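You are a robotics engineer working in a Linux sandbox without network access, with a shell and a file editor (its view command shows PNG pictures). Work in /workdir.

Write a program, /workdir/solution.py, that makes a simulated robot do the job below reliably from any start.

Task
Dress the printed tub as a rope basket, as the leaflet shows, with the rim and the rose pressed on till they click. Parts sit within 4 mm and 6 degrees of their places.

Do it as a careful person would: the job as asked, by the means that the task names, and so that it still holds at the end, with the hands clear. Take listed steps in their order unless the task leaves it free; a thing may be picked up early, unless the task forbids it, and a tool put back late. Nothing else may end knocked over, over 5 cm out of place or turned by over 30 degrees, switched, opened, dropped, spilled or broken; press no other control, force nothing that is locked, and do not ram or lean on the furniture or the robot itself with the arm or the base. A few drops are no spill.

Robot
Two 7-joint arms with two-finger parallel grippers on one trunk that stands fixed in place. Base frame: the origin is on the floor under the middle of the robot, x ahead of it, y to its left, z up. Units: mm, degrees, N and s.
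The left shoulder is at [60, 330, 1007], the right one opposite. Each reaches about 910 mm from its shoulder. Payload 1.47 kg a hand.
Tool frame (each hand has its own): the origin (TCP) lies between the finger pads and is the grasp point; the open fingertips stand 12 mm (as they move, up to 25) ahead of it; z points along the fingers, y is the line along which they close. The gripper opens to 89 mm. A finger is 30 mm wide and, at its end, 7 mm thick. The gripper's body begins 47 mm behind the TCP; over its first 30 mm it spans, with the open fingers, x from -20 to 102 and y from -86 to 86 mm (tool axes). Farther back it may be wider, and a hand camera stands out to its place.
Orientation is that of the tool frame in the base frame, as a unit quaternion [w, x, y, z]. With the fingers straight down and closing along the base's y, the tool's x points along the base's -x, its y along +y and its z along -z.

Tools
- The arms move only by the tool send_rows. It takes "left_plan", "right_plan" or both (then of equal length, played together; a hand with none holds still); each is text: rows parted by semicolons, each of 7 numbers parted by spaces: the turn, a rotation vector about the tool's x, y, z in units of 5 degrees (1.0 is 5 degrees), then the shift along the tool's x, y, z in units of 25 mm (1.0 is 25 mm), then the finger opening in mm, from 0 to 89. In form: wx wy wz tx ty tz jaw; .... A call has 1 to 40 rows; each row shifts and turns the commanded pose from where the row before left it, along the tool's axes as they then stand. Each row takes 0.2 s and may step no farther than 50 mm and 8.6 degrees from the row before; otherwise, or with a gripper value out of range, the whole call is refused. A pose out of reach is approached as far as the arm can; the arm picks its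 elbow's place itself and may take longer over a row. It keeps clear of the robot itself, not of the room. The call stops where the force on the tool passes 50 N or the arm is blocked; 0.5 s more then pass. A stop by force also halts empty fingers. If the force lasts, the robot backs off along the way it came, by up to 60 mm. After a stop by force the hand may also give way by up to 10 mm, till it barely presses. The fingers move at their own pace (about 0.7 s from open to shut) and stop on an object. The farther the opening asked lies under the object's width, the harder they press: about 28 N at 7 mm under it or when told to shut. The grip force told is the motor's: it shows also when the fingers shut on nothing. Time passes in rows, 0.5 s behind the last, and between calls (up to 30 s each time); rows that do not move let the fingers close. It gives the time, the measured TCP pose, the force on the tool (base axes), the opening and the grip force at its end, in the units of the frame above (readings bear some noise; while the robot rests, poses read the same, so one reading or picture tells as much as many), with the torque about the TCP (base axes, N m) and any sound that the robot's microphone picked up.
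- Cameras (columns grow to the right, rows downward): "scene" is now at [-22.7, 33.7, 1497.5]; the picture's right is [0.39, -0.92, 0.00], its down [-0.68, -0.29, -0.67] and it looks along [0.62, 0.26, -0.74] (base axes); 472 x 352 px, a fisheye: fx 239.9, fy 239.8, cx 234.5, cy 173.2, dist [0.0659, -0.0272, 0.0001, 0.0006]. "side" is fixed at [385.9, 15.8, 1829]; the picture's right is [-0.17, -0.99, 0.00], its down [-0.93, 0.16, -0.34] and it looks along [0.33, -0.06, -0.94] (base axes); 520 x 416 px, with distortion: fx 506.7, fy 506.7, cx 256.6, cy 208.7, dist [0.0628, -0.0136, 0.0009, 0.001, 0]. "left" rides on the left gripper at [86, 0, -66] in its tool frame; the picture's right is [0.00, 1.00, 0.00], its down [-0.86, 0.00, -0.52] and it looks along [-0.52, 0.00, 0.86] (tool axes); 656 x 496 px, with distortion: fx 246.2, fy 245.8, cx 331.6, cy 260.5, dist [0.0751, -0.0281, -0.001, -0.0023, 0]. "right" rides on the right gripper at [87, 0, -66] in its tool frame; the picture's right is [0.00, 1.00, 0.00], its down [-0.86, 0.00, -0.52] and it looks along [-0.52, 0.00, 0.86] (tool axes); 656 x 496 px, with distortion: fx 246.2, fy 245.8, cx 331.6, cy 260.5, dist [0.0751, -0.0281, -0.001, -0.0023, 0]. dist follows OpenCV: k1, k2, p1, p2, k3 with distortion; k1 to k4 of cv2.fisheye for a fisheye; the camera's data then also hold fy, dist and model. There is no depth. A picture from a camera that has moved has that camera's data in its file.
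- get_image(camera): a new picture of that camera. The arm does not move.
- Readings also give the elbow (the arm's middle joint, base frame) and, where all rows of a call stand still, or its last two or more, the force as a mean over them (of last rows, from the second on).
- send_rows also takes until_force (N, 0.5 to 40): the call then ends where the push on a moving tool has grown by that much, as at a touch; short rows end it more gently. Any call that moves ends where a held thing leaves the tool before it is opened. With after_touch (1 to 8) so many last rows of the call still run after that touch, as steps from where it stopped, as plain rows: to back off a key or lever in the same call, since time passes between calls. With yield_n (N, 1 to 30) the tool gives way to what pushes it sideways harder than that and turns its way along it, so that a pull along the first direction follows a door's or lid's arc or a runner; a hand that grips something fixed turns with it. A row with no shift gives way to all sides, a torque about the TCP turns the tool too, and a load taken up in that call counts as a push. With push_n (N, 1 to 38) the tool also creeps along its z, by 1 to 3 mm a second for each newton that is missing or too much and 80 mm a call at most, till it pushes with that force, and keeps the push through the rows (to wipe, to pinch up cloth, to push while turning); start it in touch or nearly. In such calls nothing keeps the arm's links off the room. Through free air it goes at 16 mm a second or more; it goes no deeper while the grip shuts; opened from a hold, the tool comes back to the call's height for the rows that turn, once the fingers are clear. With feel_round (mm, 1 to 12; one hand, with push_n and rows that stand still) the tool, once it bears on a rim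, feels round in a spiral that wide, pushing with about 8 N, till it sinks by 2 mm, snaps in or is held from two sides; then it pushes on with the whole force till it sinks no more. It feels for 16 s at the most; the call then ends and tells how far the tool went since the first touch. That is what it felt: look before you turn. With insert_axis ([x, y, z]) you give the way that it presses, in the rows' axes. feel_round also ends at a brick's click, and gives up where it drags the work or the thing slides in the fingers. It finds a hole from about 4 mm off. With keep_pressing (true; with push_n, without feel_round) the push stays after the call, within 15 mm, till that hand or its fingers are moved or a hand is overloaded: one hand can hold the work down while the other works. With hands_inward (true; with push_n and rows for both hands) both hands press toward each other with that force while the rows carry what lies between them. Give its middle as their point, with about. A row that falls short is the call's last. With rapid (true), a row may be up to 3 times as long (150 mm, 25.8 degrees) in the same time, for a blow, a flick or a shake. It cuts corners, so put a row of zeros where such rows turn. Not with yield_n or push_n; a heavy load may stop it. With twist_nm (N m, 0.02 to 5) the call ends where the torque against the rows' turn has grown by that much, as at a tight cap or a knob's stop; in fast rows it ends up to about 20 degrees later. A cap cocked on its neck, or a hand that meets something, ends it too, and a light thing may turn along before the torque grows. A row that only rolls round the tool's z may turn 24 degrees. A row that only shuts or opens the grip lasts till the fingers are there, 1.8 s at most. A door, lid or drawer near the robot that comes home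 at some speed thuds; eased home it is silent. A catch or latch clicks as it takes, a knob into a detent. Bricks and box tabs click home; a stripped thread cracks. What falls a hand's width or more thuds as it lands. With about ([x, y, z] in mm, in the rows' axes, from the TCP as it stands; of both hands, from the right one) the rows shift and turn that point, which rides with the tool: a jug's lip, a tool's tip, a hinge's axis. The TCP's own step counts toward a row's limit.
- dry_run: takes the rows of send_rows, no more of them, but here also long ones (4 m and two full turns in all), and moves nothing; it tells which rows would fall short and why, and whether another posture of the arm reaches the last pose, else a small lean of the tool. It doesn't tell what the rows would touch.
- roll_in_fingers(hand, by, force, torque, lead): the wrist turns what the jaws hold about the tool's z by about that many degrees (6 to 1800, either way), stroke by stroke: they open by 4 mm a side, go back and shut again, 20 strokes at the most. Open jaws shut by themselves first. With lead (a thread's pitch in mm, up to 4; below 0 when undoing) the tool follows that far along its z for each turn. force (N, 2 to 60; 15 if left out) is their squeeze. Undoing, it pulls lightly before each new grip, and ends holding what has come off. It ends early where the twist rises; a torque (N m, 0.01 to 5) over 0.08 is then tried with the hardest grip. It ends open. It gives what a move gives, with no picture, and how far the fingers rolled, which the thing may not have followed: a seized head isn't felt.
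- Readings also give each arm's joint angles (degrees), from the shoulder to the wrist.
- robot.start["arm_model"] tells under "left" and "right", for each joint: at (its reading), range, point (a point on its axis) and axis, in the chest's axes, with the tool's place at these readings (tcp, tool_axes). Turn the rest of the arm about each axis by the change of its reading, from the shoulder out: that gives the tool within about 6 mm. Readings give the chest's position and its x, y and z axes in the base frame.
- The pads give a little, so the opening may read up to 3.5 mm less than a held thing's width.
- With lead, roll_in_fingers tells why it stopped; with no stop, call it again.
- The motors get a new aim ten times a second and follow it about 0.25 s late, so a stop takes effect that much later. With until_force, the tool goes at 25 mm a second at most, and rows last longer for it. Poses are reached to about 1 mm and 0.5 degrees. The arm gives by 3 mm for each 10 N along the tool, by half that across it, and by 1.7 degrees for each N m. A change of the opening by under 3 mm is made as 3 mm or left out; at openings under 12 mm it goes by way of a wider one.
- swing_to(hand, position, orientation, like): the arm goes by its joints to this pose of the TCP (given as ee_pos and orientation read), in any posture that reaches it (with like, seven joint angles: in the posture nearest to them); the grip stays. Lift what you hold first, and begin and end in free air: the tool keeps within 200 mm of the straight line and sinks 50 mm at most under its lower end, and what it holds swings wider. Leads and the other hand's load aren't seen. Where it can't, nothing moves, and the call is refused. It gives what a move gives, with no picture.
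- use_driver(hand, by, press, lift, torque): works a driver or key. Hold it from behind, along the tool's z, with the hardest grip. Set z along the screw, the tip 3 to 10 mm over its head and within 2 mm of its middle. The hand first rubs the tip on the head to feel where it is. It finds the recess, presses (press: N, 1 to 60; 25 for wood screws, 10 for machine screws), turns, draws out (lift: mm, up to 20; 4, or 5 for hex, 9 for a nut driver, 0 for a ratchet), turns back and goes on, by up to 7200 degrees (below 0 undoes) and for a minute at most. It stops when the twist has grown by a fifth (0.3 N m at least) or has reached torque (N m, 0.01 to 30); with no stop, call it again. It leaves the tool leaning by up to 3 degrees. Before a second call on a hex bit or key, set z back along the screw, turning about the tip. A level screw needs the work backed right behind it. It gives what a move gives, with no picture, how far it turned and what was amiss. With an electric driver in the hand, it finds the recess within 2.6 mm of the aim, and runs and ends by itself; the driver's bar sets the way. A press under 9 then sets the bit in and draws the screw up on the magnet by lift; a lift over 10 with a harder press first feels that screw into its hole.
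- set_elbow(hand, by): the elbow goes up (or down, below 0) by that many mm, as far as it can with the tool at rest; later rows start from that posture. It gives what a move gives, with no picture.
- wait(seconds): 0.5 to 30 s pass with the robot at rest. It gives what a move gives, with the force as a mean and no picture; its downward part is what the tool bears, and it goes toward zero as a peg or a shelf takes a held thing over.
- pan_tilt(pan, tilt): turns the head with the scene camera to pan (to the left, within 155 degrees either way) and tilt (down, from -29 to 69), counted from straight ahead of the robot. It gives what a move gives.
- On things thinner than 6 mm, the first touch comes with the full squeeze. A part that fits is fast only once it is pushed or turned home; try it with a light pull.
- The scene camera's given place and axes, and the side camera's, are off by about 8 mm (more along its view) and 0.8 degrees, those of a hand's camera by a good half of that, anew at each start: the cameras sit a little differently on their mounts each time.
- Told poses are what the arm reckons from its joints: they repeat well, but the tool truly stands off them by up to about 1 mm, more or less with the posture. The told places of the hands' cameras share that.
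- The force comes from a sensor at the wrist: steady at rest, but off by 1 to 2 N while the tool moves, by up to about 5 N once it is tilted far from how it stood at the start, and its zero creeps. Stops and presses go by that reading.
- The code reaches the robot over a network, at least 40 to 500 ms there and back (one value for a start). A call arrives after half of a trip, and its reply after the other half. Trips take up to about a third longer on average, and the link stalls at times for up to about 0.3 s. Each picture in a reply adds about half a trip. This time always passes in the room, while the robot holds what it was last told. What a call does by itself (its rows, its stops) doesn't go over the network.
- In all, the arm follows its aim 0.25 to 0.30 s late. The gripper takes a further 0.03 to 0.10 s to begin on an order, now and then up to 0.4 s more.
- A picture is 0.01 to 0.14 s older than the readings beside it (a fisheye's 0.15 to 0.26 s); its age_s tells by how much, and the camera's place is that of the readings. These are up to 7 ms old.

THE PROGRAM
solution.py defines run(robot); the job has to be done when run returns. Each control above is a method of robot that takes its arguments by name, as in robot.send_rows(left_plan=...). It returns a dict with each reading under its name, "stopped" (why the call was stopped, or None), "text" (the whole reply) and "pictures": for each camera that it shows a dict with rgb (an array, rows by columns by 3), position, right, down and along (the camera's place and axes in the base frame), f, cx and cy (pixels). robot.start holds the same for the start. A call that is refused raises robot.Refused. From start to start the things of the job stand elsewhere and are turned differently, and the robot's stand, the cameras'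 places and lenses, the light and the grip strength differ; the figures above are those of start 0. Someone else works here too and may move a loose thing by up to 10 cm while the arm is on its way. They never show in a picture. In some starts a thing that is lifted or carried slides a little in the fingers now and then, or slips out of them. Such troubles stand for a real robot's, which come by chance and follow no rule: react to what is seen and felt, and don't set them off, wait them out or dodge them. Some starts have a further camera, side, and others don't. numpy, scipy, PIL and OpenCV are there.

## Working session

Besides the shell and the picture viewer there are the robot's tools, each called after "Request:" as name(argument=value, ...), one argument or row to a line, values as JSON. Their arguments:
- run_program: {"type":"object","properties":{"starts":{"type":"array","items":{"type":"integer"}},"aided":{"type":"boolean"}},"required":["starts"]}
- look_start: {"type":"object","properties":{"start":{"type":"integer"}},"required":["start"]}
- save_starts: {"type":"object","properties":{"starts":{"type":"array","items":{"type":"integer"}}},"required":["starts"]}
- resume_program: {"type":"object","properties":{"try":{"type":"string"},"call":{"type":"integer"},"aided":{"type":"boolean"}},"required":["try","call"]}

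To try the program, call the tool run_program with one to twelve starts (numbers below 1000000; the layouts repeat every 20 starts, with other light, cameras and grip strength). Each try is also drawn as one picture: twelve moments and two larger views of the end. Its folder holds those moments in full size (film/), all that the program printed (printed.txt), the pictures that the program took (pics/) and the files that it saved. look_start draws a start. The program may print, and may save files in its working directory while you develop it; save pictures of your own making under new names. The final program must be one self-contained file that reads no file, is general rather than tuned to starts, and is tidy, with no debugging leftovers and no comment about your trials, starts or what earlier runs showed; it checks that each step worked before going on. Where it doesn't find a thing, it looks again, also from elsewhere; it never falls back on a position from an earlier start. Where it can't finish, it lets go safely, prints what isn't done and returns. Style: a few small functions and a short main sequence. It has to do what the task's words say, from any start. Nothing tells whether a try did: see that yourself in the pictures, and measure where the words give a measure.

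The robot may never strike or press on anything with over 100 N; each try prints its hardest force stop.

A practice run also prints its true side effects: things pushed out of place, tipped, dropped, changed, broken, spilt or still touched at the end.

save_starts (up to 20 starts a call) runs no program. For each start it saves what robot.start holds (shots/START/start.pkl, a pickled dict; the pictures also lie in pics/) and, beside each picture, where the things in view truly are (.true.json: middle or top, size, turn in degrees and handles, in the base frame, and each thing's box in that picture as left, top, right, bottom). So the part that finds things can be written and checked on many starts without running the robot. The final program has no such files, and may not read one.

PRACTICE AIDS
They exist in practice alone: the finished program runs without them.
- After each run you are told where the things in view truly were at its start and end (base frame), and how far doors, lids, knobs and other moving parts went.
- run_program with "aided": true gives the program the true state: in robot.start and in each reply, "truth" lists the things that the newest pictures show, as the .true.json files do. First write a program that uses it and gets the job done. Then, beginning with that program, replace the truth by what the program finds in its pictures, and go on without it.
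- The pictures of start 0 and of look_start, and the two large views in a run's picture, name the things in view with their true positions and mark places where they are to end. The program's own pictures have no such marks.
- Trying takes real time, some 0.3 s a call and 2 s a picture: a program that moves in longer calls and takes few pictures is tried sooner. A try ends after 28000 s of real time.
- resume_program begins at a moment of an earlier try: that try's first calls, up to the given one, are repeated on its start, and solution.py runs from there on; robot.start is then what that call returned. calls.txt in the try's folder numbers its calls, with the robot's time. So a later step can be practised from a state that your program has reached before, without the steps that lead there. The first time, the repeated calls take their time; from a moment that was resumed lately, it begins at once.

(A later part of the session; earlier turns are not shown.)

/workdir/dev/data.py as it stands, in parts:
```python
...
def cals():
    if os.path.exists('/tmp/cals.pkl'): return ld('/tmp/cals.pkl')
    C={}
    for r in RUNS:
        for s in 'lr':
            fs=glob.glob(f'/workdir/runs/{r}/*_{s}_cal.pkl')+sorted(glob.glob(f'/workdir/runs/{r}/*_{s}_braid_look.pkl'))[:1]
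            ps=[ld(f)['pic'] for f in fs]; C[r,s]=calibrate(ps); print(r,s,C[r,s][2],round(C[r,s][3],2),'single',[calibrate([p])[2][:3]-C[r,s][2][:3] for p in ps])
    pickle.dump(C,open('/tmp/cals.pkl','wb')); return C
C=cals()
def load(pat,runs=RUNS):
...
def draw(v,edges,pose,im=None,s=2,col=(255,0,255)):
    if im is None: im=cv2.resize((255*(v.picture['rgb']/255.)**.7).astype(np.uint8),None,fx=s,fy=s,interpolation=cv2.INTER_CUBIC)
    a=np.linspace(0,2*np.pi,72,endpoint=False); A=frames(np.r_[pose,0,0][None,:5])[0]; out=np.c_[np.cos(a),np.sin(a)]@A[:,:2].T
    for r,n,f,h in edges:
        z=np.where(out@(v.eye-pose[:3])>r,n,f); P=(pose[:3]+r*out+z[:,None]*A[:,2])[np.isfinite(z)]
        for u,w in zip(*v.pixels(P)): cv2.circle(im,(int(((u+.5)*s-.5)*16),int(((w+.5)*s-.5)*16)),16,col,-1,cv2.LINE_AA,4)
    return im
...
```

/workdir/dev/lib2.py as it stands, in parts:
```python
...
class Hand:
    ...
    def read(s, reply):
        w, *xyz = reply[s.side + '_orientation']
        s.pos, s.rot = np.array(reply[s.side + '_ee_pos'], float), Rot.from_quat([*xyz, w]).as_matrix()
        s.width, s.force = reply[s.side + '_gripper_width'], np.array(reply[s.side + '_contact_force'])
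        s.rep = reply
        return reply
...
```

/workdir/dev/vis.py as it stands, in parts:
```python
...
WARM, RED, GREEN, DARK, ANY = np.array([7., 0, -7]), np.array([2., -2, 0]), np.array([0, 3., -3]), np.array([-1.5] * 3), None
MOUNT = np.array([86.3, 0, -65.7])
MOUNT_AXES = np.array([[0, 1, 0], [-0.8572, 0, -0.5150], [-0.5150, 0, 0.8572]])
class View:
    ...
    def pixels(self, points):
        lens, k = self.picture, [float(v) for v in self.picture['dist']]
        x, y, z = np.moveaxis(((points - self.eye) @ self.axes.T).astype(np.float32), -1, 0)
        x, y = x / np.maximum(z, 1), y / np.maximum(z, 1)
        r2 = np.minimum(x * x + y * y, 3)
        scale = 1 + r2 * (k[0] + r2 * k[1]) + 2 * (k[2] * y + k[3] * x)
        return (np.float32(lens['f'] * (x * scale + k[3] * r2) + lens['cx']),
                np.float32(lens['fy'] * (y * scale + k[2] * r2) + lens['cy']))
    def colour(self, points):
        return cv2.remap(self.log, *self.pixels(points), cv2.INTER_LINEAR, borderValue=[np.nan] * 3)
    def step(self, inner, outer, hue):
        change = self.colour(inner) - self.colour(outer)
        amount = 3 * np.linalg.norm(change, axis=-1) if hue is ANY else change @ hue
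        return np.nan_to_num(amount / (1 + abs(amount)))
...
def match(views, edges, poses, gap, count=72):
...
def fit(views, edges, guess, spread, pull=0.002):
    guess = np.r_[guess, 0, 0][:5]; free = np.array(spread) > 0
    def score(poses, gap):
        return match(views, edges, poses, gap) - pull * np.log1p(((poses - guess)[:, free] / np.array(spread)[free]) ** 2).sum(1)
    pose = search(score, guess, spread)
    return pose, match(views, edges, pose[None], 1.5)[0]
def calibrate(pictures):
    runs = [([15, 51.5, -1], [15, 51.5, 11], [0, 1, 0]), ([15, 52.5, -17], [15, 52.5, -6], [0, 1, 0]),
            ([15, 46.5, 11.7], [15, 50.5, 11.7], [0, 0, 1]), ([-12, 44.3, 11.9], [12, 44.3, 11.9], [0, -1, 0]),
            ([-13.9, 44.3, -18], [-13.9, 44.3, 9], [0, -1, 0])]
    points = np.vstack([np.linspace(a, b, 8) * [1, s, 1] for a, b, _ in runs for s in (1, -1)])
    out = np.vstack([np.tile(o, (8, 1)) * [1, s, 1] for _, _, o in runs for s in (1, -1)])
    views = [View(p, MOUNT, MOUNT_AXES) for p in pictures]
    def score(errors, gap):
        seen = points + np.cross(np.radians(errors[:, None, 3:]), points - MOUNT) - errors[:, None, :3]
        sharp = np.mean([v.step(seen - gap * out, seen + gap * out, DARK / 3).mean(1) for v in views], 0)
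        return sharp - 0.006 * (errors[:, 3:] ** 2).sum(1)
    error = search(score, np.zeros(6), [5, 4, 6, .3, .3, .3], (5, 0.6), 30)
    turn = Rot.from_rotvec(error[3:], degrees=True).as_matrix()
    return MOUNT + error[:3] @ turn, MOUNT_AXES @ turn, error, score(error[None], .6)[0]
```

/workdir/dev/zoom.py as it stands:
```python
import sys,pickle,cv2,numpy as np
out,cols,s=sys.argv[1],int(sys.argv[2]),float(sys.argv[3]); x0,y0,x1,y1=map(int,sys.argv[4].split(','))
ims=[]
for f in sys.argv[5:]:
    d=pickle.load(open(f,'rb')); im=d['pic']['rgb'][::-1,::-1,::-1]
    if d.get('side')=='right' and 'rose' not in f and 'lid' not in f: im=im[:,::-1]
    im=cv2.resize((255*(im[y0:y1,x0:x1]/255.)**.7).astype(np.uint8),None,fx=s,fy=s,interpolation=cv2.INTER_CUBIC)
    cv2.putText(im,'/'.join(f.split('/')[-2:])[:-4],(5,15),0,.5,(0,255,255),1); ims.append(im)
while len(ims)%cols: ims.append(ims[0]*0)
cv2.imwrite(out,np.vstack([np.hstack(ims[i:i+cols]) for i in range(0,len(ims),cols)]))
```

View /workdir/v/a.png

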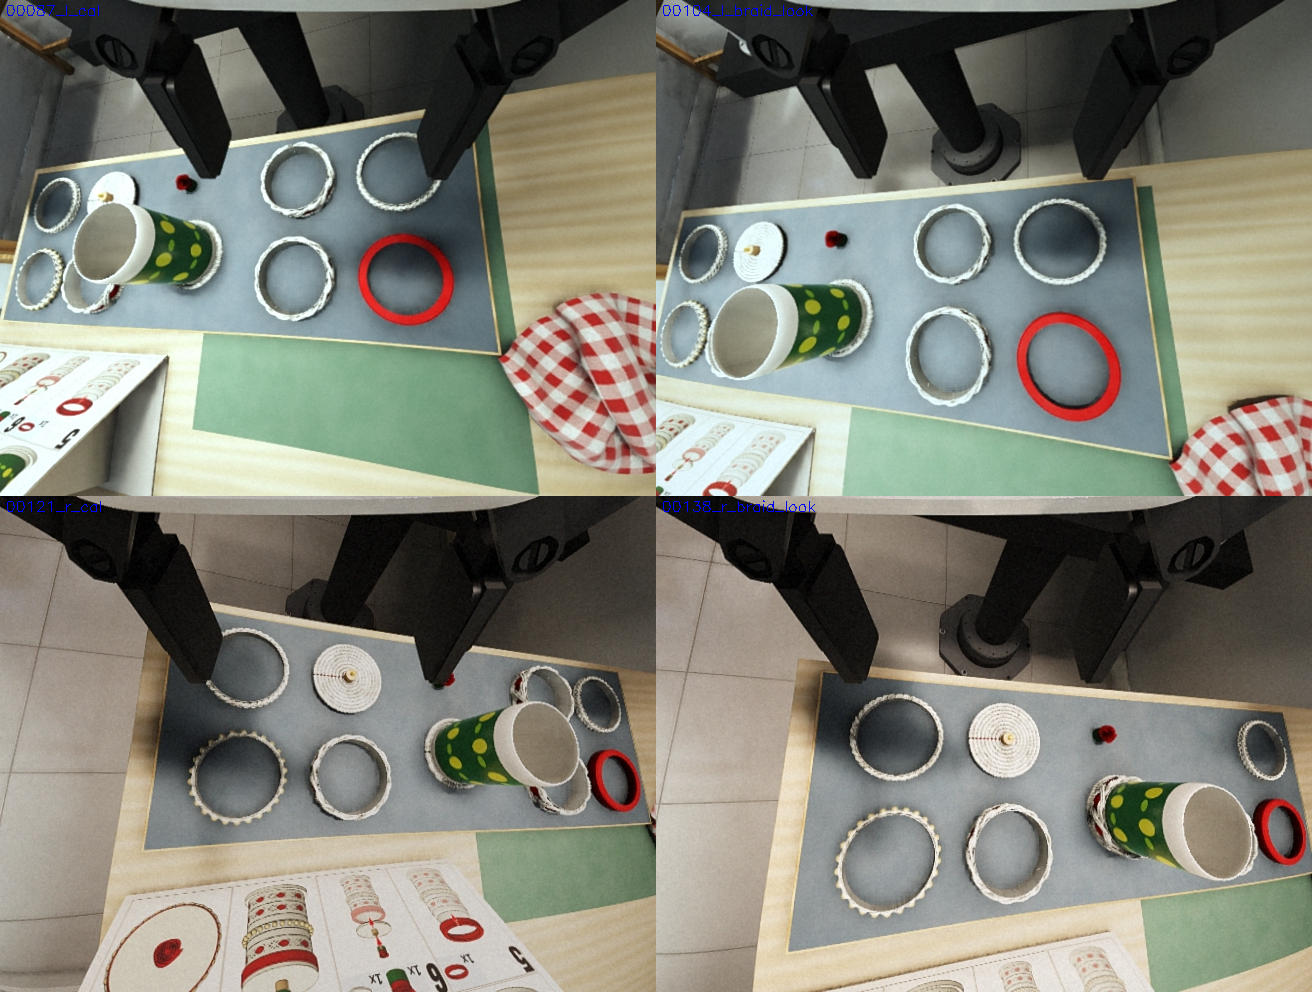

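```bash
cd /workdir/dev; python3 - <<'E'
import re
s=open('vis.py').read()
s=s.replace("[[0, 1, 0], [-0.8572, 0, -0.5150], [-0.5150, 0, 0.8572]]","[[0, 1, 0], [-0.8561, 0, -0.5169], [-0.5169, 0, 0.8561]]")
s=s.replace("    views = [View(p, MOUNT, MOUNT_AXES) for p in pictures]\n","    view = View(dict(pictures[0], rgb=np.max([p['rgb'] for p in pictures], 0)), MOUNT, MOUNT_AXES)\n")
s=s.replace("        sharp = np.mean([v.step(seen - gap * out, seen + gap * out, DARK / 3).mean(1) for v in views], 0)\n        return sharp - 0.006","        return view.step(seen - gap * out, seen + gap * out, DARK / 3).mean(1) - 0.006")
open('vis.py','w').write(s)
E
cat > t1.py <<'E'
import glob,pickle,time
from vis import *
np.set_printoptions(precision=1, suppress=True, linewidth=170)
ld=lambda f: pickle.load(open(f,'rb'))
for r in ['014_start3']+['015_start%d'%s for s in (0,1,4,5,6,7)]:
    st=ld('/workdir/shots/%s/start.pkl'%r[9:])
    for s,S in zip('lr',('left','right')):
        fs=glob.glob(f'/workdir/runs/{r}/*_{s}_cal.pkl')+sorted(glob.glob(f'/workdir/runs/{r}/*_{s}_braid_look.pkl'))[:1]
        ps=[ld(f)['pic'] for f in fs]; p0=st['pictures'][S]
        ex=[ld(f)['pic'] for f in glob.glob(f'/workdir/runs/{r}/*_{s}_rim_[tp]*.pkl')]
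        t=time.time()
        print(r,s,*['%s %.2f |'%calibrate(q)[2:] for q in ([p0],[p0],ps,[p0]+ps,[p0]+ps+ex)],'%.1f'%(time.time()-t))
E
python3 t1.py
```

```text
014_start3 l [-3.7  1.8 -0.4  0.1  0.   0.2] 0.59 | [-3.6  1.9 -0.3  0.1  0.1  0.2] 0.59 | [-3.5  2.4 -0.1 -0.1  0.2  0. ] 0.58 | [-3.5  2.2 -0.2 -0.   0.1  0.1] 0.60 | [-3.4  2.2 -0.  -0.   0.2  0.1] 0.65 | 0.5
014_start3 r [ 2.9 -0.6 -9.1 -0.1 -0.2 -0. ] 0.58 | [ 2.8 -0.6 -9.2 -0.1 -0.3 -0.1] 0.58 | [ 2.7 -0.5 -9.1 -0.2 -0.2  0. ] 0.49 | [ 2.7 -0.5 -9.3 -0.2 -0.3 -0.1] 0.58 | [ 2.8 -0.7 -9.2 -0.1 -0.3  0. ] 0.58 | 0.4
015_start0 l [-0.7  2.1  7.9  0.2  0.2 -0.1] 0.54 | [-0.7  1.4  7.7  0.5  0.1  0.1] 0.55 | [-1.   1.7  7.2  0.3 -0.2  0. ] 0.62 | [-1.   1.7  7.1  0.3 -0.2  0. ] 0.62 | [-1.   1.7  7.1  0.3 -0.2  0. ] 0.63 | 0.4
015_start0 r [-2.   1.5 -5.3 -0.2 -0.1  0.2] 0.54 | [-2.1  1.3 -5.4 -0.1 -0.2  0.3] 0.54 | [-2.   1.7 -5.3 -0.1 -0.2  0. ] 0.52 | [-1.8  1.5 -5.1 -0.1  0.1  0.2] 0.58 | [-1.9  1.6 -5.2 -0.1 -0.   0.1] 0.58 | 0.4
015_start1 l [ 3.1 -0.3 -0.4 -0.2 -0.1  0.3] 0.65 | [ 3.  -0.4 -0.6 -0.1 -0.2  0.3] 0.65 | [ 2.9 -0.1 -0.5 -0.3 -0.2  0.2] 0.60 | [ 3.   0.  -0.5 -0.3 -0.1  0.2] 0.63 | [ 3.  -0.4 -0.6 -0.2 -0.2  0.3] 0.64 | 0.4
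015_start1 r [-2.6 -1.8  0.4 -0.2 -0.2 -0.3] 0.65 | [-2.4 -1.8  0.7 -0.2 -0.  -0.3] 0.65 | [ 3.4 -5.9 -0.2  1.2  1.5 -0.3] 0.32 | [-2.2 -2.4  0.9 -0.   0.1 -0.1] 0.64 | [-2.1 -2.3  1.1 -0.1  0.3 -0.1] 0.64 | 0.4
015_start4 l [-5.4 -0.4  1.8 -0.3  0.2  0.2] 0.65 | [-5.3 -0.7  1.9 -0.2  0.3  0.3] 0.65 | [-5.7 -0.8  1.7 -0.3  0.1  0.4] 0.65 | [-5.3 -0.8  2.  -0.2  0.4  0.4] 0.66 | [-5.6 -0.9  1.7 -0.2  0.2  0.4] 0.66 | 0.4
015_start4 r [-1.   3.2  5.4  0.2 -0.   0.1] 0.66 | [-1.1  3.7  5.3  0.1 -0.1 -0.1] 0.66 | [-1.2  3.   5.3  0.4 -0.1  0.1] 0.63 | [-1.1  3.2  5.3  0.3 -0.1  0. ] 0.65 | [-1.   3.1  5.4  0.3  0.   0. ] 0.65 | 0.4
015_start5 l [-4.1  1.1 12.9  0.5 -0.  -0.3] 0.69 | [-4.5  1.7 12.3  0.4 -0.5 -0.4] 0.69 | [-4.   1.3 13.4  0.3  0.2 -0.2] 0.66 | [-3.8  1.1 13.6  0.4  0.3 -0.1] 0.70 | [-3.9  0.9 13.6  0.5  0.2 -0.1] 0.69 | 0.4
015_start5 r [-5.5 -0.9  8.5  0.2 -0.1 -0.2] 0.69 | [-5.5 -0.7  8.5  0.2 -0.1 -0.3] 0.69 | [-5.3 -0.7  8.9  0.2  0.2 -0.3] 0.61 | [-5.4 -0.5  8.7  0.1  0.1 -0.4] 0.66 | [-5.4 -0.7  8.7  0.2  0.1 -0.3] 0.66 | 0.4
015_start6 l [-3.  -1.5  9.5 -0.1  0.2  0.3] 0.66 | [-3.1 -1.6  9.3 -0.1  0.1  0.3] 0.66 | [-3.1 -1.4  9.2 -0.2  0.2  0.2] 0.63 | [-3.2 -1.2  9.2 -0.2  0.1  0.2] 0.68 | [-3.2 -1.1  9.1 -0.2  0.1  0.1] 0.67 | 0.4
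015_start6 r [-4.2 -1.6  4.5 -0.  -0.  -0.3] 0.66 | [-3.9 -1.8  5.1 -0.   0.3 -0.2] 0.66 | [-4.3 -1.   4.5 -0.2  0.  -0.5] 0.51 | [-4.4 -1.7  4.3  0.  -0.1 -0.3] 0.66 | [-4.3 -1.6  4.4  0.  -0.1 -0.3] 0.66 | 0.7
015_start7 l [-2.4 -1.2  0.7  0.   0.   0. ] 0.64 | [-2.4 -1.   0.6 -0.  -0.  -0.1] 0.64 | [-2.6 -1.3  0.6  0.1  0.1 -0. ] 0.63 | [-2.3 -1.1  0.7  0.1  0.2 -0.1] 0.65 | [-2.5 -1.2  0.5  0.1  0.  -0. ] 0.66 | 0.5
015_start7 r [ 3.7 -0.3 -0.9 -0.  -0.1  0. ] 0.69 | [ 3.7  0.2 -0.9 -0.2 -0.1 -0.1] 0.69 | [ 3.4 -0.2 -1.1 -0.1 -0.2  0. ] 0.60 | [ 3.4 -0.2 -1.1 -0.1 -0.2 -0. ] 0.65 | [ 3.6 -0.1 -1.  -0.2 -0.1  0. ] 0.65 | 0.5
```

```bash
cd /workdir/dev; python3 - <<'E'
s=open('data.py').read()
s=s.replace("""ps=[ld(f)['pic'] for f in fs]; C[r,s]=calibrate(ps); print(r,s,C[r,s][2],round(C[r,s][3],2),'single',[calibrate([p])[2][:3]-C[r,s][2][:3] for p in ps])""",
"""ps=[ld(f)['pic'] for f in fs]+[ld('/workdir/shots/%s/start.pkl'%r[9:])['pictures']['left' if s=='l' else 'right']]; C[r,s]=calibrate(ps)""")
open('data.py','w').write(s)
E
rm -f /tmp/cals.pkl; python3 data.py; cd ..; R=runs/015_start6; python3 dev/zoom.py v/a.png 4 0.9 100,0,556,400 $(ls $R/*_braid_close.pkl | head -1) $(ls $R/*_plait_close.pkl | head -1) $(ls $R/*_pearl_close.pkl | head -1) $(ls $R/*_rim_close.pkl | head -1)  $(ls $R/*_braid_held.pkl | head -1) $(ls $R/*_plait_held.pkl | head -1) $(ls $R/*_pearl_held.pkl | head -1) $(ls $R/*_rim_held.pkl | head -1) $(ls $R/*_braid_over.pkl | head -1) $(ls $R/*_plait_over.pkl | head -1) $(ls $R/*_pearl_over.pkl | head -1) $(ls $R/*_rim_over.pkl | head -1)
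```

```text
[[0.0001, 1.0, 0.0001], [-0.8561, 0.0001, -0.5169], [-0.5169, -0.0001, 0.8561]]
```

View /workdir/v/a.png

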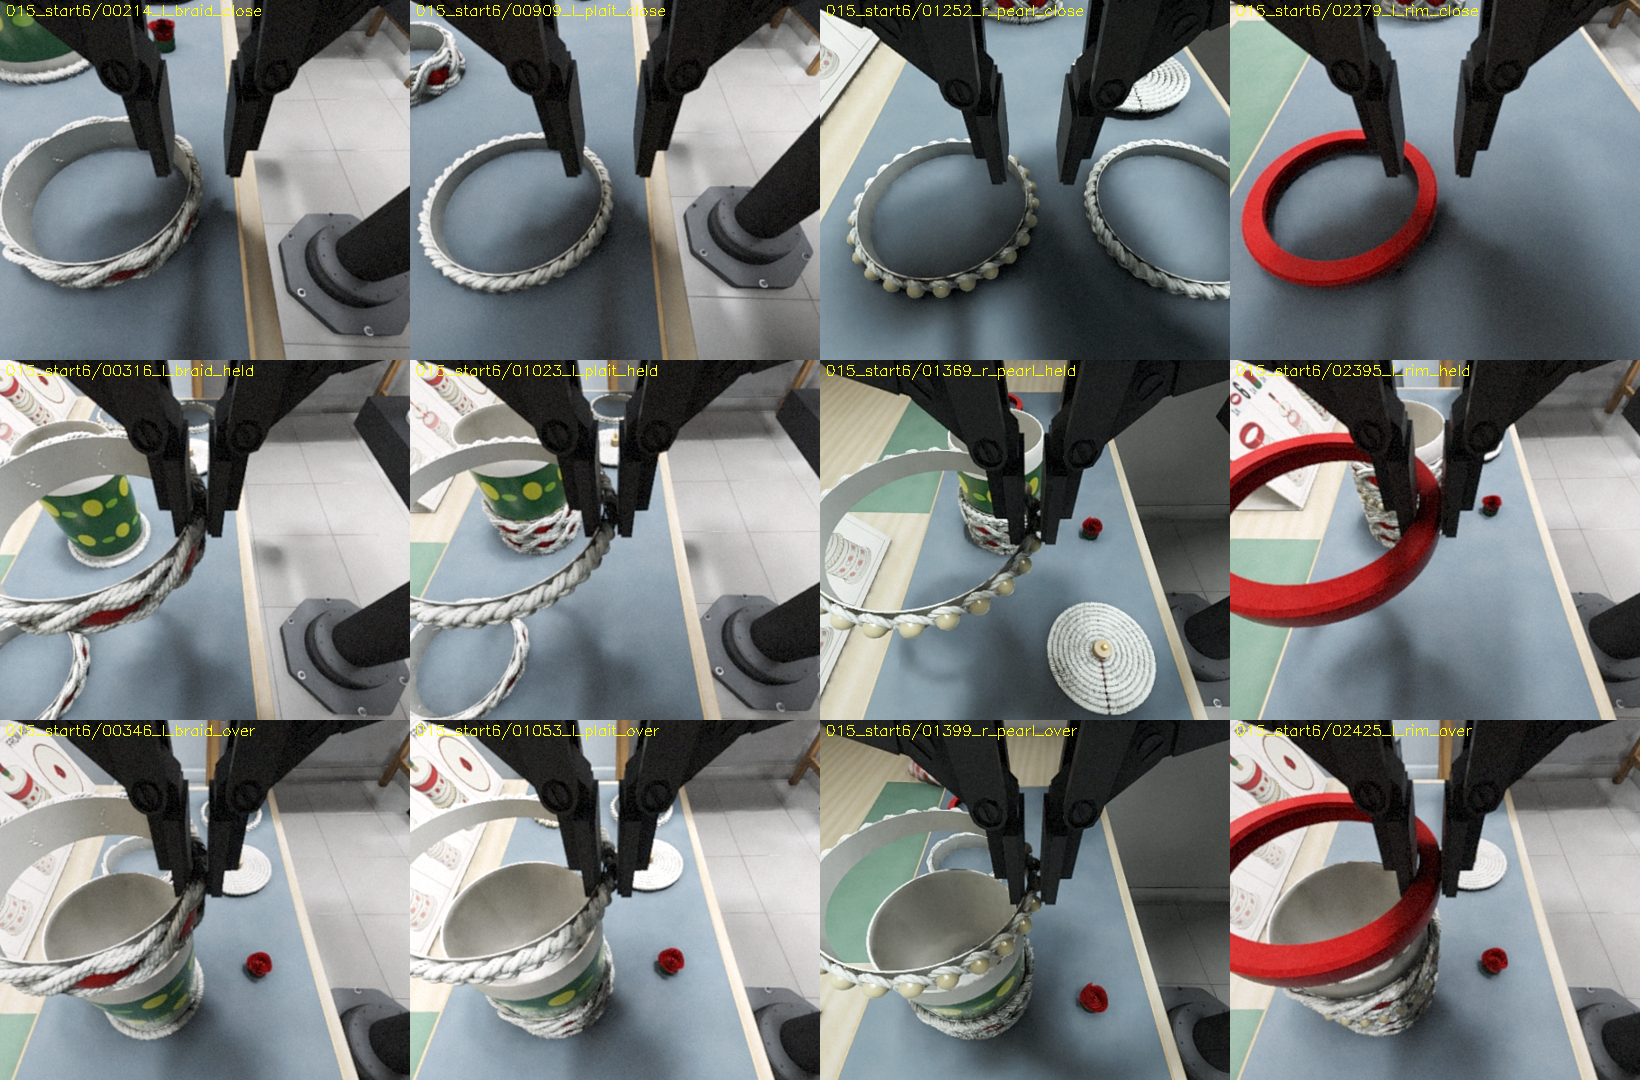

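```bash
cd /workdir/dev; cat > s1.py <<'E'
from data import *
from scipy.optimize import minimize
N=np.nan
def truth(v,kind,near=None,lo=0,hi=9999):
    c=[t for t in v.things if t[0]==kind and lo<t[1][2]<hi]
    near=v.p if near is None else near
    return min(c,key=lambda t:np.linalg.norm(t[1][:2]-near[:2])) if c else None
def refit(pairs,edges,gap=1.0,fix=()):
    out=[]
    for e in edges:
        x0=np.array(e[:3],float); ok=np.isfinite(x0)
        def f(x):
            y=x0.copy(); y[ok]=x
            return -np.mean([match([v],[(*y,e[3])],np.r_[p,0,0][None],gap)[0] for v,p in pairs])+2e-4*((x-x0[ok])**2).sum()
        r=minimize(f,x0[ok],method='Nelder-Mead',options=dict(xatol=.05,fatol=1e-4,initial_simplex=x0[ok]+np.vstack([np.zeros(ok.sum()),1.2*np.eye(ok.sum())])))
        y=x0.copy(); y[ok]=r.x; out.append((*y.round(1),e[3])); print('    ',y.round(1),'%.2f -> %.2f'%(-f(x0[ok]),-r.fun))
    return out
def trial(pairs,edges,spread,noise,verbose=False,**kw):
    E=[];S=[]
    for v,p in pairs:
        for k in range(2):
            q,s=fit([v],edges,np.r_[p,0,0]+np.random.uniform(-1,1,5)*noise,spread,**kw); E.append(q-np.r_[p,0,0]); S.append(s)
            if verbose or np.abs(E[-1][:3]).max()>5: print('      ',v.name,E[-1],round(s,2))
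    E=np.array(E); print('   n',len(E),'mean',E.mean(0),'sd',E.std(0),'max',abs(E).max(0),'score %.2f min %.2f'%(np.mean(S),min(S)))
    return E
if __name__=='__main__':
    SH=dict(braid=[(58.9,4.5,23.6,WARM),(50.5,24.9,2.9,-WARM)],plait=[(58.9,3.3,10.9,WARM),(50.5,13,2.5,-WARM)],pearl=[(59.7,6.9,10.3,WARM),(50.5,13.7,2.7,-WARM)],
        rim=[(57,2,14.7,RED),(45.8,16,11.4,-RED)],lid=[(56.5,7,11.1,WARM),(9,12,24,WARM)],rose=[(15,14,24,RED)])
    for k,e in SH.items():
        V=[v for v in load(f'*_{k}_close') if v.p[2]<850]
        P=[(v,truth(v,k,v.p+[50*(k not in('lid','rose')),0,0],hi=752)) for v in V]; P=[(v,t[1]) for v,t in P if t and t[2]<1]
        print(k,len(P)); e=refit(P,e); trial(P,e,[6,6,3,3,3],[8,8,3,0,0]); trial(P,e,[6,6,3,0,0],[8,8,3,0,0])
E
time python3 s1.py
```

```text
braid 22
     [58.1  3.1 22. ] 0.24 -> 0.31
     [49.9 21.3  0.8] 0.26 -> 0.41
   n 44 mean [-0.05 -0.01 -0.4   0.33 -0.1 ] sd [0.69 0.95 0.82 0.42 0.71] max [1.73 4.15 3.01 1.07 1.57] score 0.46 min 0.29
   n 44 mean [-0.13 -0.18 -0.24  0.    0.  ] sd [0.6  0.6  0.77 0.   0.  ] max [1.52 1.35 1.86 0.   0.  ] score 0.45 min 0.28
plait 12
     [58.2  2.3  8.6] 0.23 -> 0.37
     [50.5 10.2  0.5] 0.31 -> 0.42
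   n 24 mean [-0.31 -0.23 -0.08  0.22 -0.06] sd [0.58 0.51 0.52 0.62 0.52] max [1.57 1.4  1.21 1.15 1.45] score 0.50 min 0.45
   n 24 mean [-0.4  -0.24  0.18  0.    0.  ] sd [0.54 0.57 0.69 0.   0.  ] max [1.36 1.29 1.76 0.   0.  ] score 0.50 min 0.44
pearl 7
     [58.7  5.3  8.4] 0.26 -> 0.39
     [50.7 11.6  0. ] 0.31 -> 0.45
   n 14 mean [ 0.17  0.09 -0.37  0.65 -0.11] sd [0.54 0.45 0.53 0.35 0.84] max [1.43 0.64 1.42 1.19 1.36] score 0.52 min 0.49
   n 14 mean [-0.07  0.14  0.01  0.    0.  ] sd [0.61 0.36 0.41 0.   0.  ] max [1.23 0.53 0.68 0.   0.  ] score 0.51 min 0.49
rim 7
     [56.7  9.  13. ] 0.43 -> 0.56
     [45.5 14.7 11.8] 0.50 -> 0.50
   n 14 mean [-0.19 -0.32 -0.04 -0.29 -0.18] sd [0.58 0.85 0.67 0.31 0.29] max [1.26 1.77 1.6  0.94 0.48] score 0.65 min 0.64
   n 14 mean [-0.27 -0.19  0.19  0.    0.  ] sd [0.57 0.81 0.79 0.   0.  ] max [1.21 1.4  1.72 0.   0.  ] score 0.65 min 0.64
lid 7
     [55.4  6.4 10.5] 0.25 -> 0.39
     [ 8.2 10.7 23.7] 0.58 -> 0.65
   n 14 mean [ 0.41 -0.21 -0.33  0.07 -0.84] sd [0.44 0.4  0.46 0.24 0.25] max [1.   0.85 1.06 0.38 1.17] score 0.59 min 0.54
   n 14 mean [-0.06 -0.21 -0.03  0.    0.  ] sd [0.51 0.41 0.39 0.   0.  ] max [1.24 0.86 0.68 0.   0.  ] score 0.59 min 0.54
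rose 6
     [11.6 10.7 22.3] 0.17 -> 0.55
   n 12 mean [ 0.3   1.26  0.21  7.08 -1.92] sd [2.24 0.87 1.03 4.53 5.63] max [ 4.05  3.01  1.76 15.39 16.4 ] score 0.67 min 0.65
   n 12 mean [-0.25 -0.47  0.03  0.    0.  ] sd [0.53 0.5  0.31 0.   0.  ] max [1.06 1.31 0.67 0.   0.  ] score 0.64 min 0.61
real	0m29.474s
user	0m29.298s
sys	0m0.256s
```

```bash
cd /workdir/dev; cat > s2.py <<'E'
from s1 import *
ims=[]
for r in RUNS[::2]:
  for s in 'lr':
    for v in load(f'*_{s}_cal',[r])+load(f'*_{s}_braid_look',[r])[:1]:
        row=[]
        T=sorted([t for t in v.things if t[0] in('braid','plait','pearl') and t[1][1]*(1 if s=='l' else -1)>0 and t[1][2]<752 and abs(t[1][1])>50],key=lambda t:t[0])
        for t in T[:3]:
            u,w=v.pixels(t[1][None]+[0,0,8]); u,w=int(u[0]),int(w[0])
            im=np.pad(v.picture['rgb'],((70,70),(70,70),(0,0)))[w:w+140,u:u+140]
            row.append(cv2.resize((255*(im/255.)**.8).astype(np.uint8),None,fx=1.6,fy=1.6,interpolation=cv2.INTER_CUBIC))
        while len(row)<3: row.append(row[0]*0)
        ims.append(np.hstack(row))
cv2.imwrite('../v/a.png',np.vstack([np.hstack(ims[i:i+2]) for i in range(0,12,2)])[:,:,::-1])
E
python3 s2.py
```

```text
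(no output)
```

View /workdir/v/a.png

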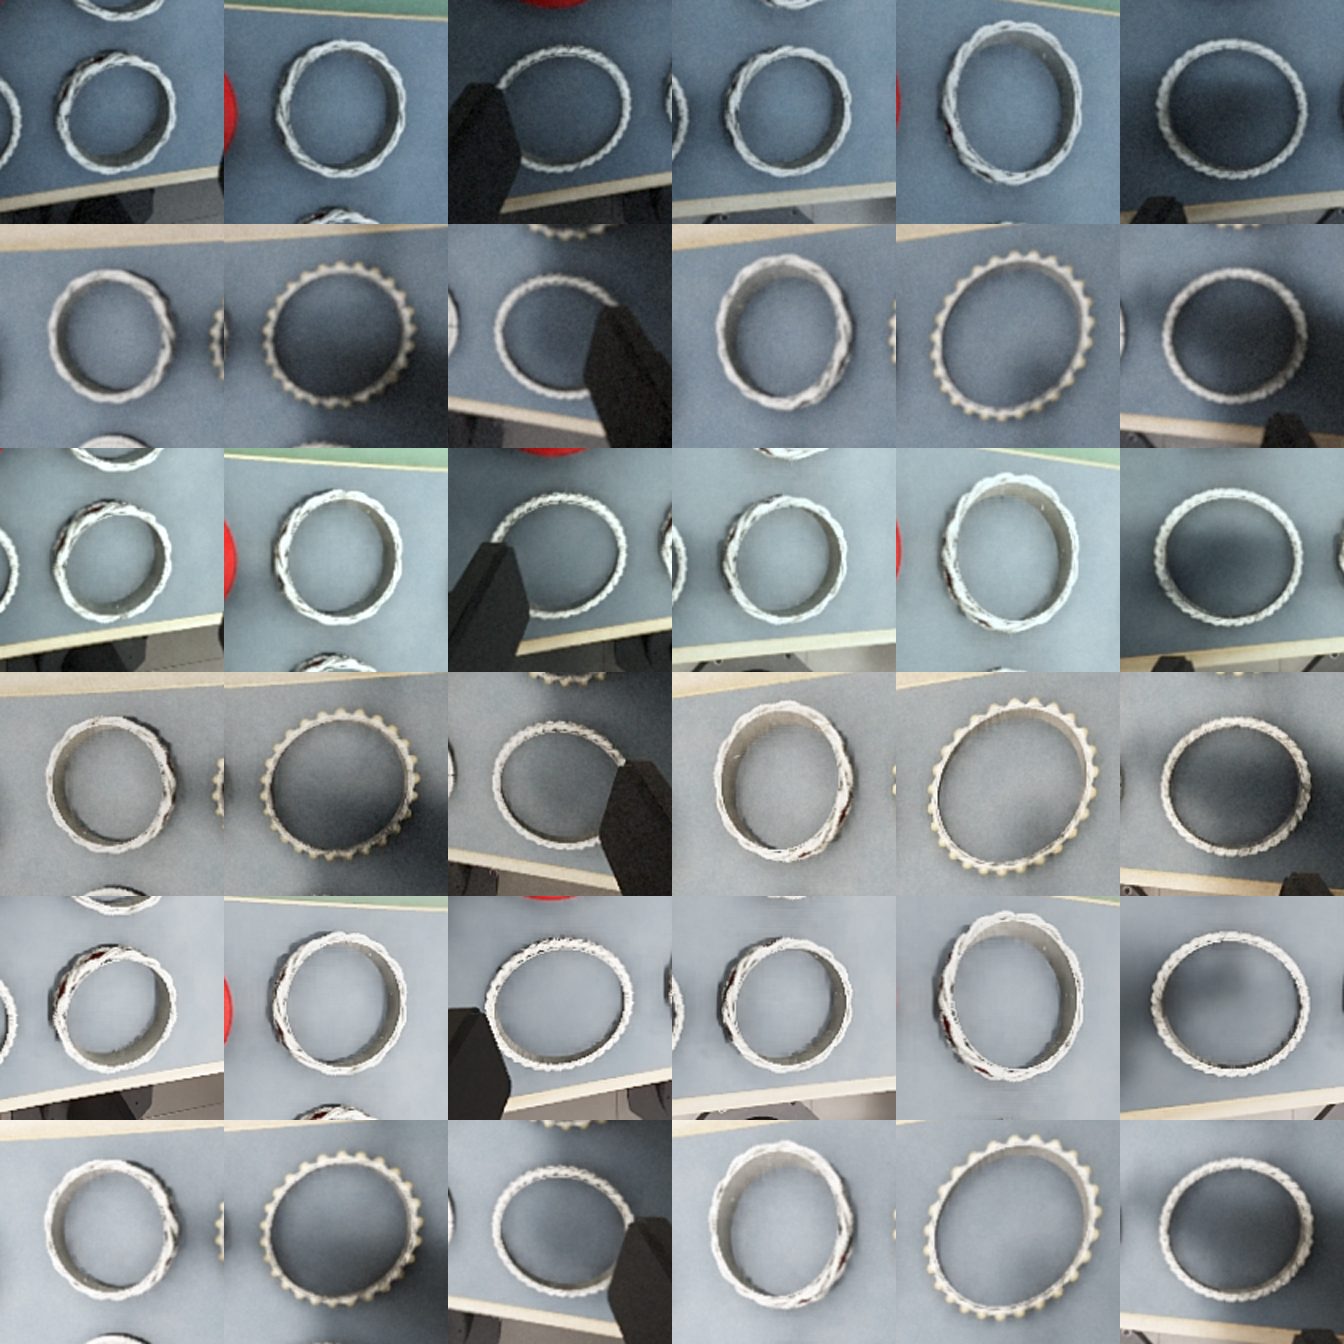

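```bash
cd /workdir/dev; cat > s3.py <<'E'
from s1 import *
a=np.linspace(0,2*np.pi,360,endpoint=False); out=np.c_[np.cos(a),np.sin(a),0*a]
import collections
SP=collections.defaultdict(list)
for pat in ('*_cal','*_look','*_close'):
  for v in load(pat):
    if pat=='*_look' and abs(v.p[2]-1010)>5: continue
    for k,c,t in v.things:
        if k in('braid','plait','pearl') and c[2]<752 and t<1 and np.linalg.norm(c[:2]-v.p[:2])<(80 if pat=='*_close' else 260) and abs(c[1])>60:
            sp=0
            for r in (55,57,59):
                col=v.colour((c+r*out+[0,0,HT[k]*.55])[None])[0].mean(-1); col=np.nan_to_num(col-np.nanmean(col))
                sp=sp+abs(np.fft.rfft(col))[:80]**2/360**2
            SP[pat,k].append(np.sqrt(sp))
for key,s in sorted(SP.items()):
    s=np.array(s); m=np.median(s,0); i=np.argsort(-m[6:])[:6]+6
    print(key,len(s),[(int(j),round(float(m[j]),3)) for j in i])
E
python3 s3.py
```

```text
('*_cal', 'braid') 21 [(8, 0.058), (16, 0.053), (15, 0.052), (7, 0.05), (9, 0.048), (6, 0.04)]
('*_cal', 'pearl') 7 [(26, 0.17), (25, 0.103), (27, 0.067), (24, 0.036), (28, 0.026), (15, 0.022)]
('*_cal', 'plait') 14 [(6, 0.107), (7, 0.098), (8, 0.068), (9, 0.052), (11, 0.044), (10, 0.044)]
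('*_close', 'braid') 21 [(8, 0.184), (6, 0.164), (9, 0.108), (7, 0.107), (15, 0.104), (14, 0.094)]
('*_close', 'pearl') 7 [(26, 0.26), (6, 0.185), (25, 0.16), (7, 0.151), (8, 0.144), (27, 0.127)]
('*_close', 'plait') 12 [(6, 0.199), (7, 0.17), (8, 0.126), (9, 0.086), (16, 0.068), (15, 0.066)]
('*_look', 'braid') 41 [(8, 0.061), (7, 0.058), (16, 0.049), (15, 0.047), (9, 0.046), (6, 0.044)]
('*_look', 'pearl') 14 [(26, 0.117), (25, 0.079), (27, 0.07), (24, 0.033), (28, 0.022), (6, 0.014)]
('*_look', 'plait') 33 [(38, 0.032), (39, 0.028), (40, 0.025), (6, 0.022), (7, 0.022), (8, 0.019)]
```

```bash
cd /workdir/dev; cat > s4.py <<'E'
from s1 import *
B=-DARK
for k in ('braid','plait','pearl','rim'):
    H=HT[k]
    V=load(f'*_{k}_held')+load(f'*_{k}_over')
    P=[(v,truth(v,k,v.p+[55,0,0],lo=890)) for v in V]; P=[(v,t[1]) for v,t in P if t and t[2]<1]
    print(k,len(P))
    e=[(51.5,H,N,ANY),(51.5,N,0,ANY),(51.5,N,H,DARK),(58,H/4,N,ANY),(58,N,H*.8,ANY)] if k!='rim' else [(56.7,9,13,RED),(45.5,14.7,11.8,-RED),(57,0,N,RED),(51,N,0,-RED)]
    e=refit(P,e,gap=.7); trial(P,e,[2,2,2,3,3],[3,3,2,3,3])
E
time python3 s4.py
```

```text
braid 31
     [52.9 24.   nan] 0.49 -> 0.62
     [51.   nan -0.5] 0.31 -> 0.38
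     [55.6  nan 20.6] 0.02 -> 0.20
     [57.9  9.2  nan] 0.54 -> 0.60
     [55.9  nan 20.5] 0.38 -> 0.41
   n 62 mean [-1.32 -0.82 -1.49  0.02 -1.73] sd [0.95 2.54 1.26 0.68 0.93] max [2.96 4.6  3.74 2.96 3.19] score 0.54 min 0.46
plait 17
     [52.7 11.   nan] 0.55 -> 0.67
     [50.7  nan -0.4] 0.32 -> 0.39
     [53.2  nan  8.9] -0.01 -> 0.24
     [57.   3.2  nan] 0.48 -> 0.50
     [56.7  nan  9.9] 0.35 -> 0.40
   n 34 mean [-1.53 -0.39  0.82 -0.11 -0.06] sd [1.11 0.9  0.97 1.23 0.64] max [3.66 1.79 2.16 2.16 1.63] score 0.53 min 0.46
pearl 9
     [51.6 11.2  nan] 0.53 -> 0.72
     [51.5  nan -1.3] 0.26 -> 0.41
     [52.4  nan 16.8] -0.14 -> 0.05
     [59.   4.4  nan] 0.38 -> 0.40
     [55.4  nan  9.5] 0.31 -> 0.46
   n 18 mean [-0.49  1.03 -0.28  0.08 -0.04] sd [0.61 0.61 0.57 0.52 0.8 ] max [2.53 1.98 1.28 1.2  1.76] score 0.45 min 0.40
rim 3
     [56.5  9.2 13.6] 0.42 -> 0.45
     [46.6 15.9 11.5] 0.31 -> 0.37
     [55.7 -2.   nan] 0.45 -> 0.48
     [53.2  nan -1.4] 0.32 -> 0.32
   n 6 mean [ 0.15 -0.4  -0.03 -0.2  -0.41] sd [0.05 0.46 0.62 0.06 0.11] max [0.19 1.09 0.89 0.28 0.55] score 0.53 min 0.51
real	0m40.678s
user	0m35.970s
sys	0m0.373s
```

```bash
cd /workdir/dev; cat > s5.py <<'E'
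from s1 import *
for k in ('braid','plait','pearl','rim','lid','rose'):
    print(k)
    for v in load(f'*_{k}_over'):
        if v.R[2,2]>-.95 and k not in('lid','rose'): continue
        t=truth(v,k,v.p+[55*(k not in('lid','rose')),0,0],lo=890)
        if t: print('  ',v.name[:16],((t[1]+[0,0,HT[k]/2]-v.p)@v.R).round(1),t[2],v.width, end=' |' if k=='x' else '\n')
E
python3 s5.py
```

```text
braid
   start3/00354_l_b [ 0.4 54.2 27.1] 1 8.9
   start3/00697_r_b [  0.2 -53.7  27.2] 0 8.9
   start3/02087_l_b [ 0.1 54.1 27.6] 0 8.9
   start0/00307_l_b [ 0.1 54.6 26.3] 0 8.8
   start0/00602_r_b [  0.  -53.   26.7] 0 8.8
   start0/01662_l_b [ 0.6 54.7 27. ] 0 8.8
   start1/00307_l_b [ 0.3 54.9 27.4] 0 8.8
   start1/00601_r_b [ -0.1 -54.2  27. ] 0 8.8
   start1/01814_l_b [-0.1 55.1 27.5] 0 8.8
   start4/00361_l_b [-0.2 53.4 27.5] 0 8.8
   start4/00688_r_b [ -0.2 -53.1  27.9] 2 8.8
   start5/00297_l_b [-0.3 54.2 27.6] 1 8.7
   start5/00588_r_b [  0.5 -53.8  27.2] 0 8.7
   start5/01977_l_b [ 0.4 52.8 33.4] 5 9.1
   start6/00346_l_b [ 1.4 54.1 26.9] 0 9.0
   start6/00700_r_b [  0.3 -53.5  26.3] 0 9.0
   start6/02071_l_b [-1.2 53.9 27.4] 1 9.0
   start7/00307_l_b [ 0.1 54.1 26.8] 0 8.8
   start7/00791_r_b [ -1.3 -54.   26.7] 0 8.8
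   start7/02173_l_b [ 0.9 53.7 26.6] 0 8.8
plait
   start3/01057_l_p [ 0.2 53.8 23.5] 0 8.9
   start3/01755_r_p [ -0.3 -53.6  24. ] 0 8.9
   start0/00886_l_p [ 0.5 54.8 22.9] 2 8.8
   start1/00912_l_p [-0.3 55.  23.7] 0 8.8
   start1/01529_r_p [ -0.2 -54.2  23.3] 0 8.8
   start4/01705_r_p [  0.1 -54.1  22.6] 0 8.8
   start5/00894_l_p [ 0.3 53.8 23.5] 1 8.7
   start5/01695_r_p [ -0.8 -54.   23.7] 5 8.7
   start6/01053_l_p [-1.  53.9 22.6] 0 9.0
   start6/01743_r_p [  0.8 -53.6  23.8] 0 9.0
   start7/01102_l_p [ 0.3 53.4 23.5] 0 8.8
   start7/01889_r_p [  0.5 -54.5  22.6] 0 8.8
pearl
   start3/01405_r_p [  0.2 -53.7  23.6] 0 8.9
   start1/01212_r_p [ -0.1 -54.   23.2] 0 8.8
   start4/01357_r_p [ -0.1 -53.9  23.7] 1 8.8
   start5/01191_r_p [  0.5 -53.6  23.7] 0 8.7
   start6/01399_r_p [ -0.2 -53.4  23.9] 0 9.0
   start7/01588_r_p [ -0.1 -54.1  23.4] 0 8.8
rim
   start3/02442_l_r [ 0.3 50.7 22.1] 1 13.2
   start0/01972_l_r [ 0.6 50.7 21.1] 1 13.2
   start1/02126_l_r [-0.1 52.  22. ] 1 13.2
   start5/02468_l_r [ 0.8 50.8 21.7] 0 13.3
   start6/02425_l_r [ 0.3 50.5 22.9] 1 13.1
   start7/02481_l_r [ 0.2 50.9 22.5] 0 13.3
lid
   start3/03099_r_l [ 1.4 -0.5 25.8] 0 17.5
   start1/02641_r_l [ 0.8  0.2 30.1] 1 17.6
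   start4/02766_r_l [ 1.6  3.2 25.8] 1 23.6
   start5/02970_r_l [ 1.2 -0.5 26.3] 0 17.5
   start6/03269_r_l [ 1.2 -0.5 25.2] 0 17.6
   start7/02989_r_l [ 0.5  0.4 25.7] 0 17.7
rose
   start3/03499_r_r [-1.4  0.6 16.8] 3 31.4
   start1/02987_r_r [-1.   0.1 16.3] 1 31.3
   start4/03165_r_r [-1.8  1.  16.9] 2 31.2
   start5/03313_r_r [-0.8 -0.2 17.2] 0 31.2
   start6/03661_r_r [-0.9 -0.9 17.6] 0 31.4
   start7/03257_r_r [-2.1  0.1 16.4] 1 31.2
```

```bash
cd /workdir/dev; cat > s6.py <<'E'
from s1 import *
ims=[]
for r,k in (('015_start1','braid'),('015_start7','plait'),('015_start5','pearl'),('015_start6','braid')):
    H=HT[k]; v=load(f'*_{k}_over',[r])[0]; p=truth(v,k,v.p+[55,0,0],lo=890)[1]
    im=draw(v,[(51.5,H,H,0),(51.5,N,0,0)],p,s=2.5); tub=truth(v,'tub')[1]
    draw(v,[(48.7,135,135,0),(50.3,119,135,0)],tub,im,s=2.5,col=(0,255,255))
    im=im[::-1,::-1]
    if '_r_' in v.name: im=im[:,::-1]
    ims.append(im[150:900,50:950])
cv2.imwrite('../v/a.png',np.vstack([np.hstack(ims[i:i+2]) for i in (0,2)])[:,:,::-1])
E
python3 s6.py
```

```text
(no output)
```

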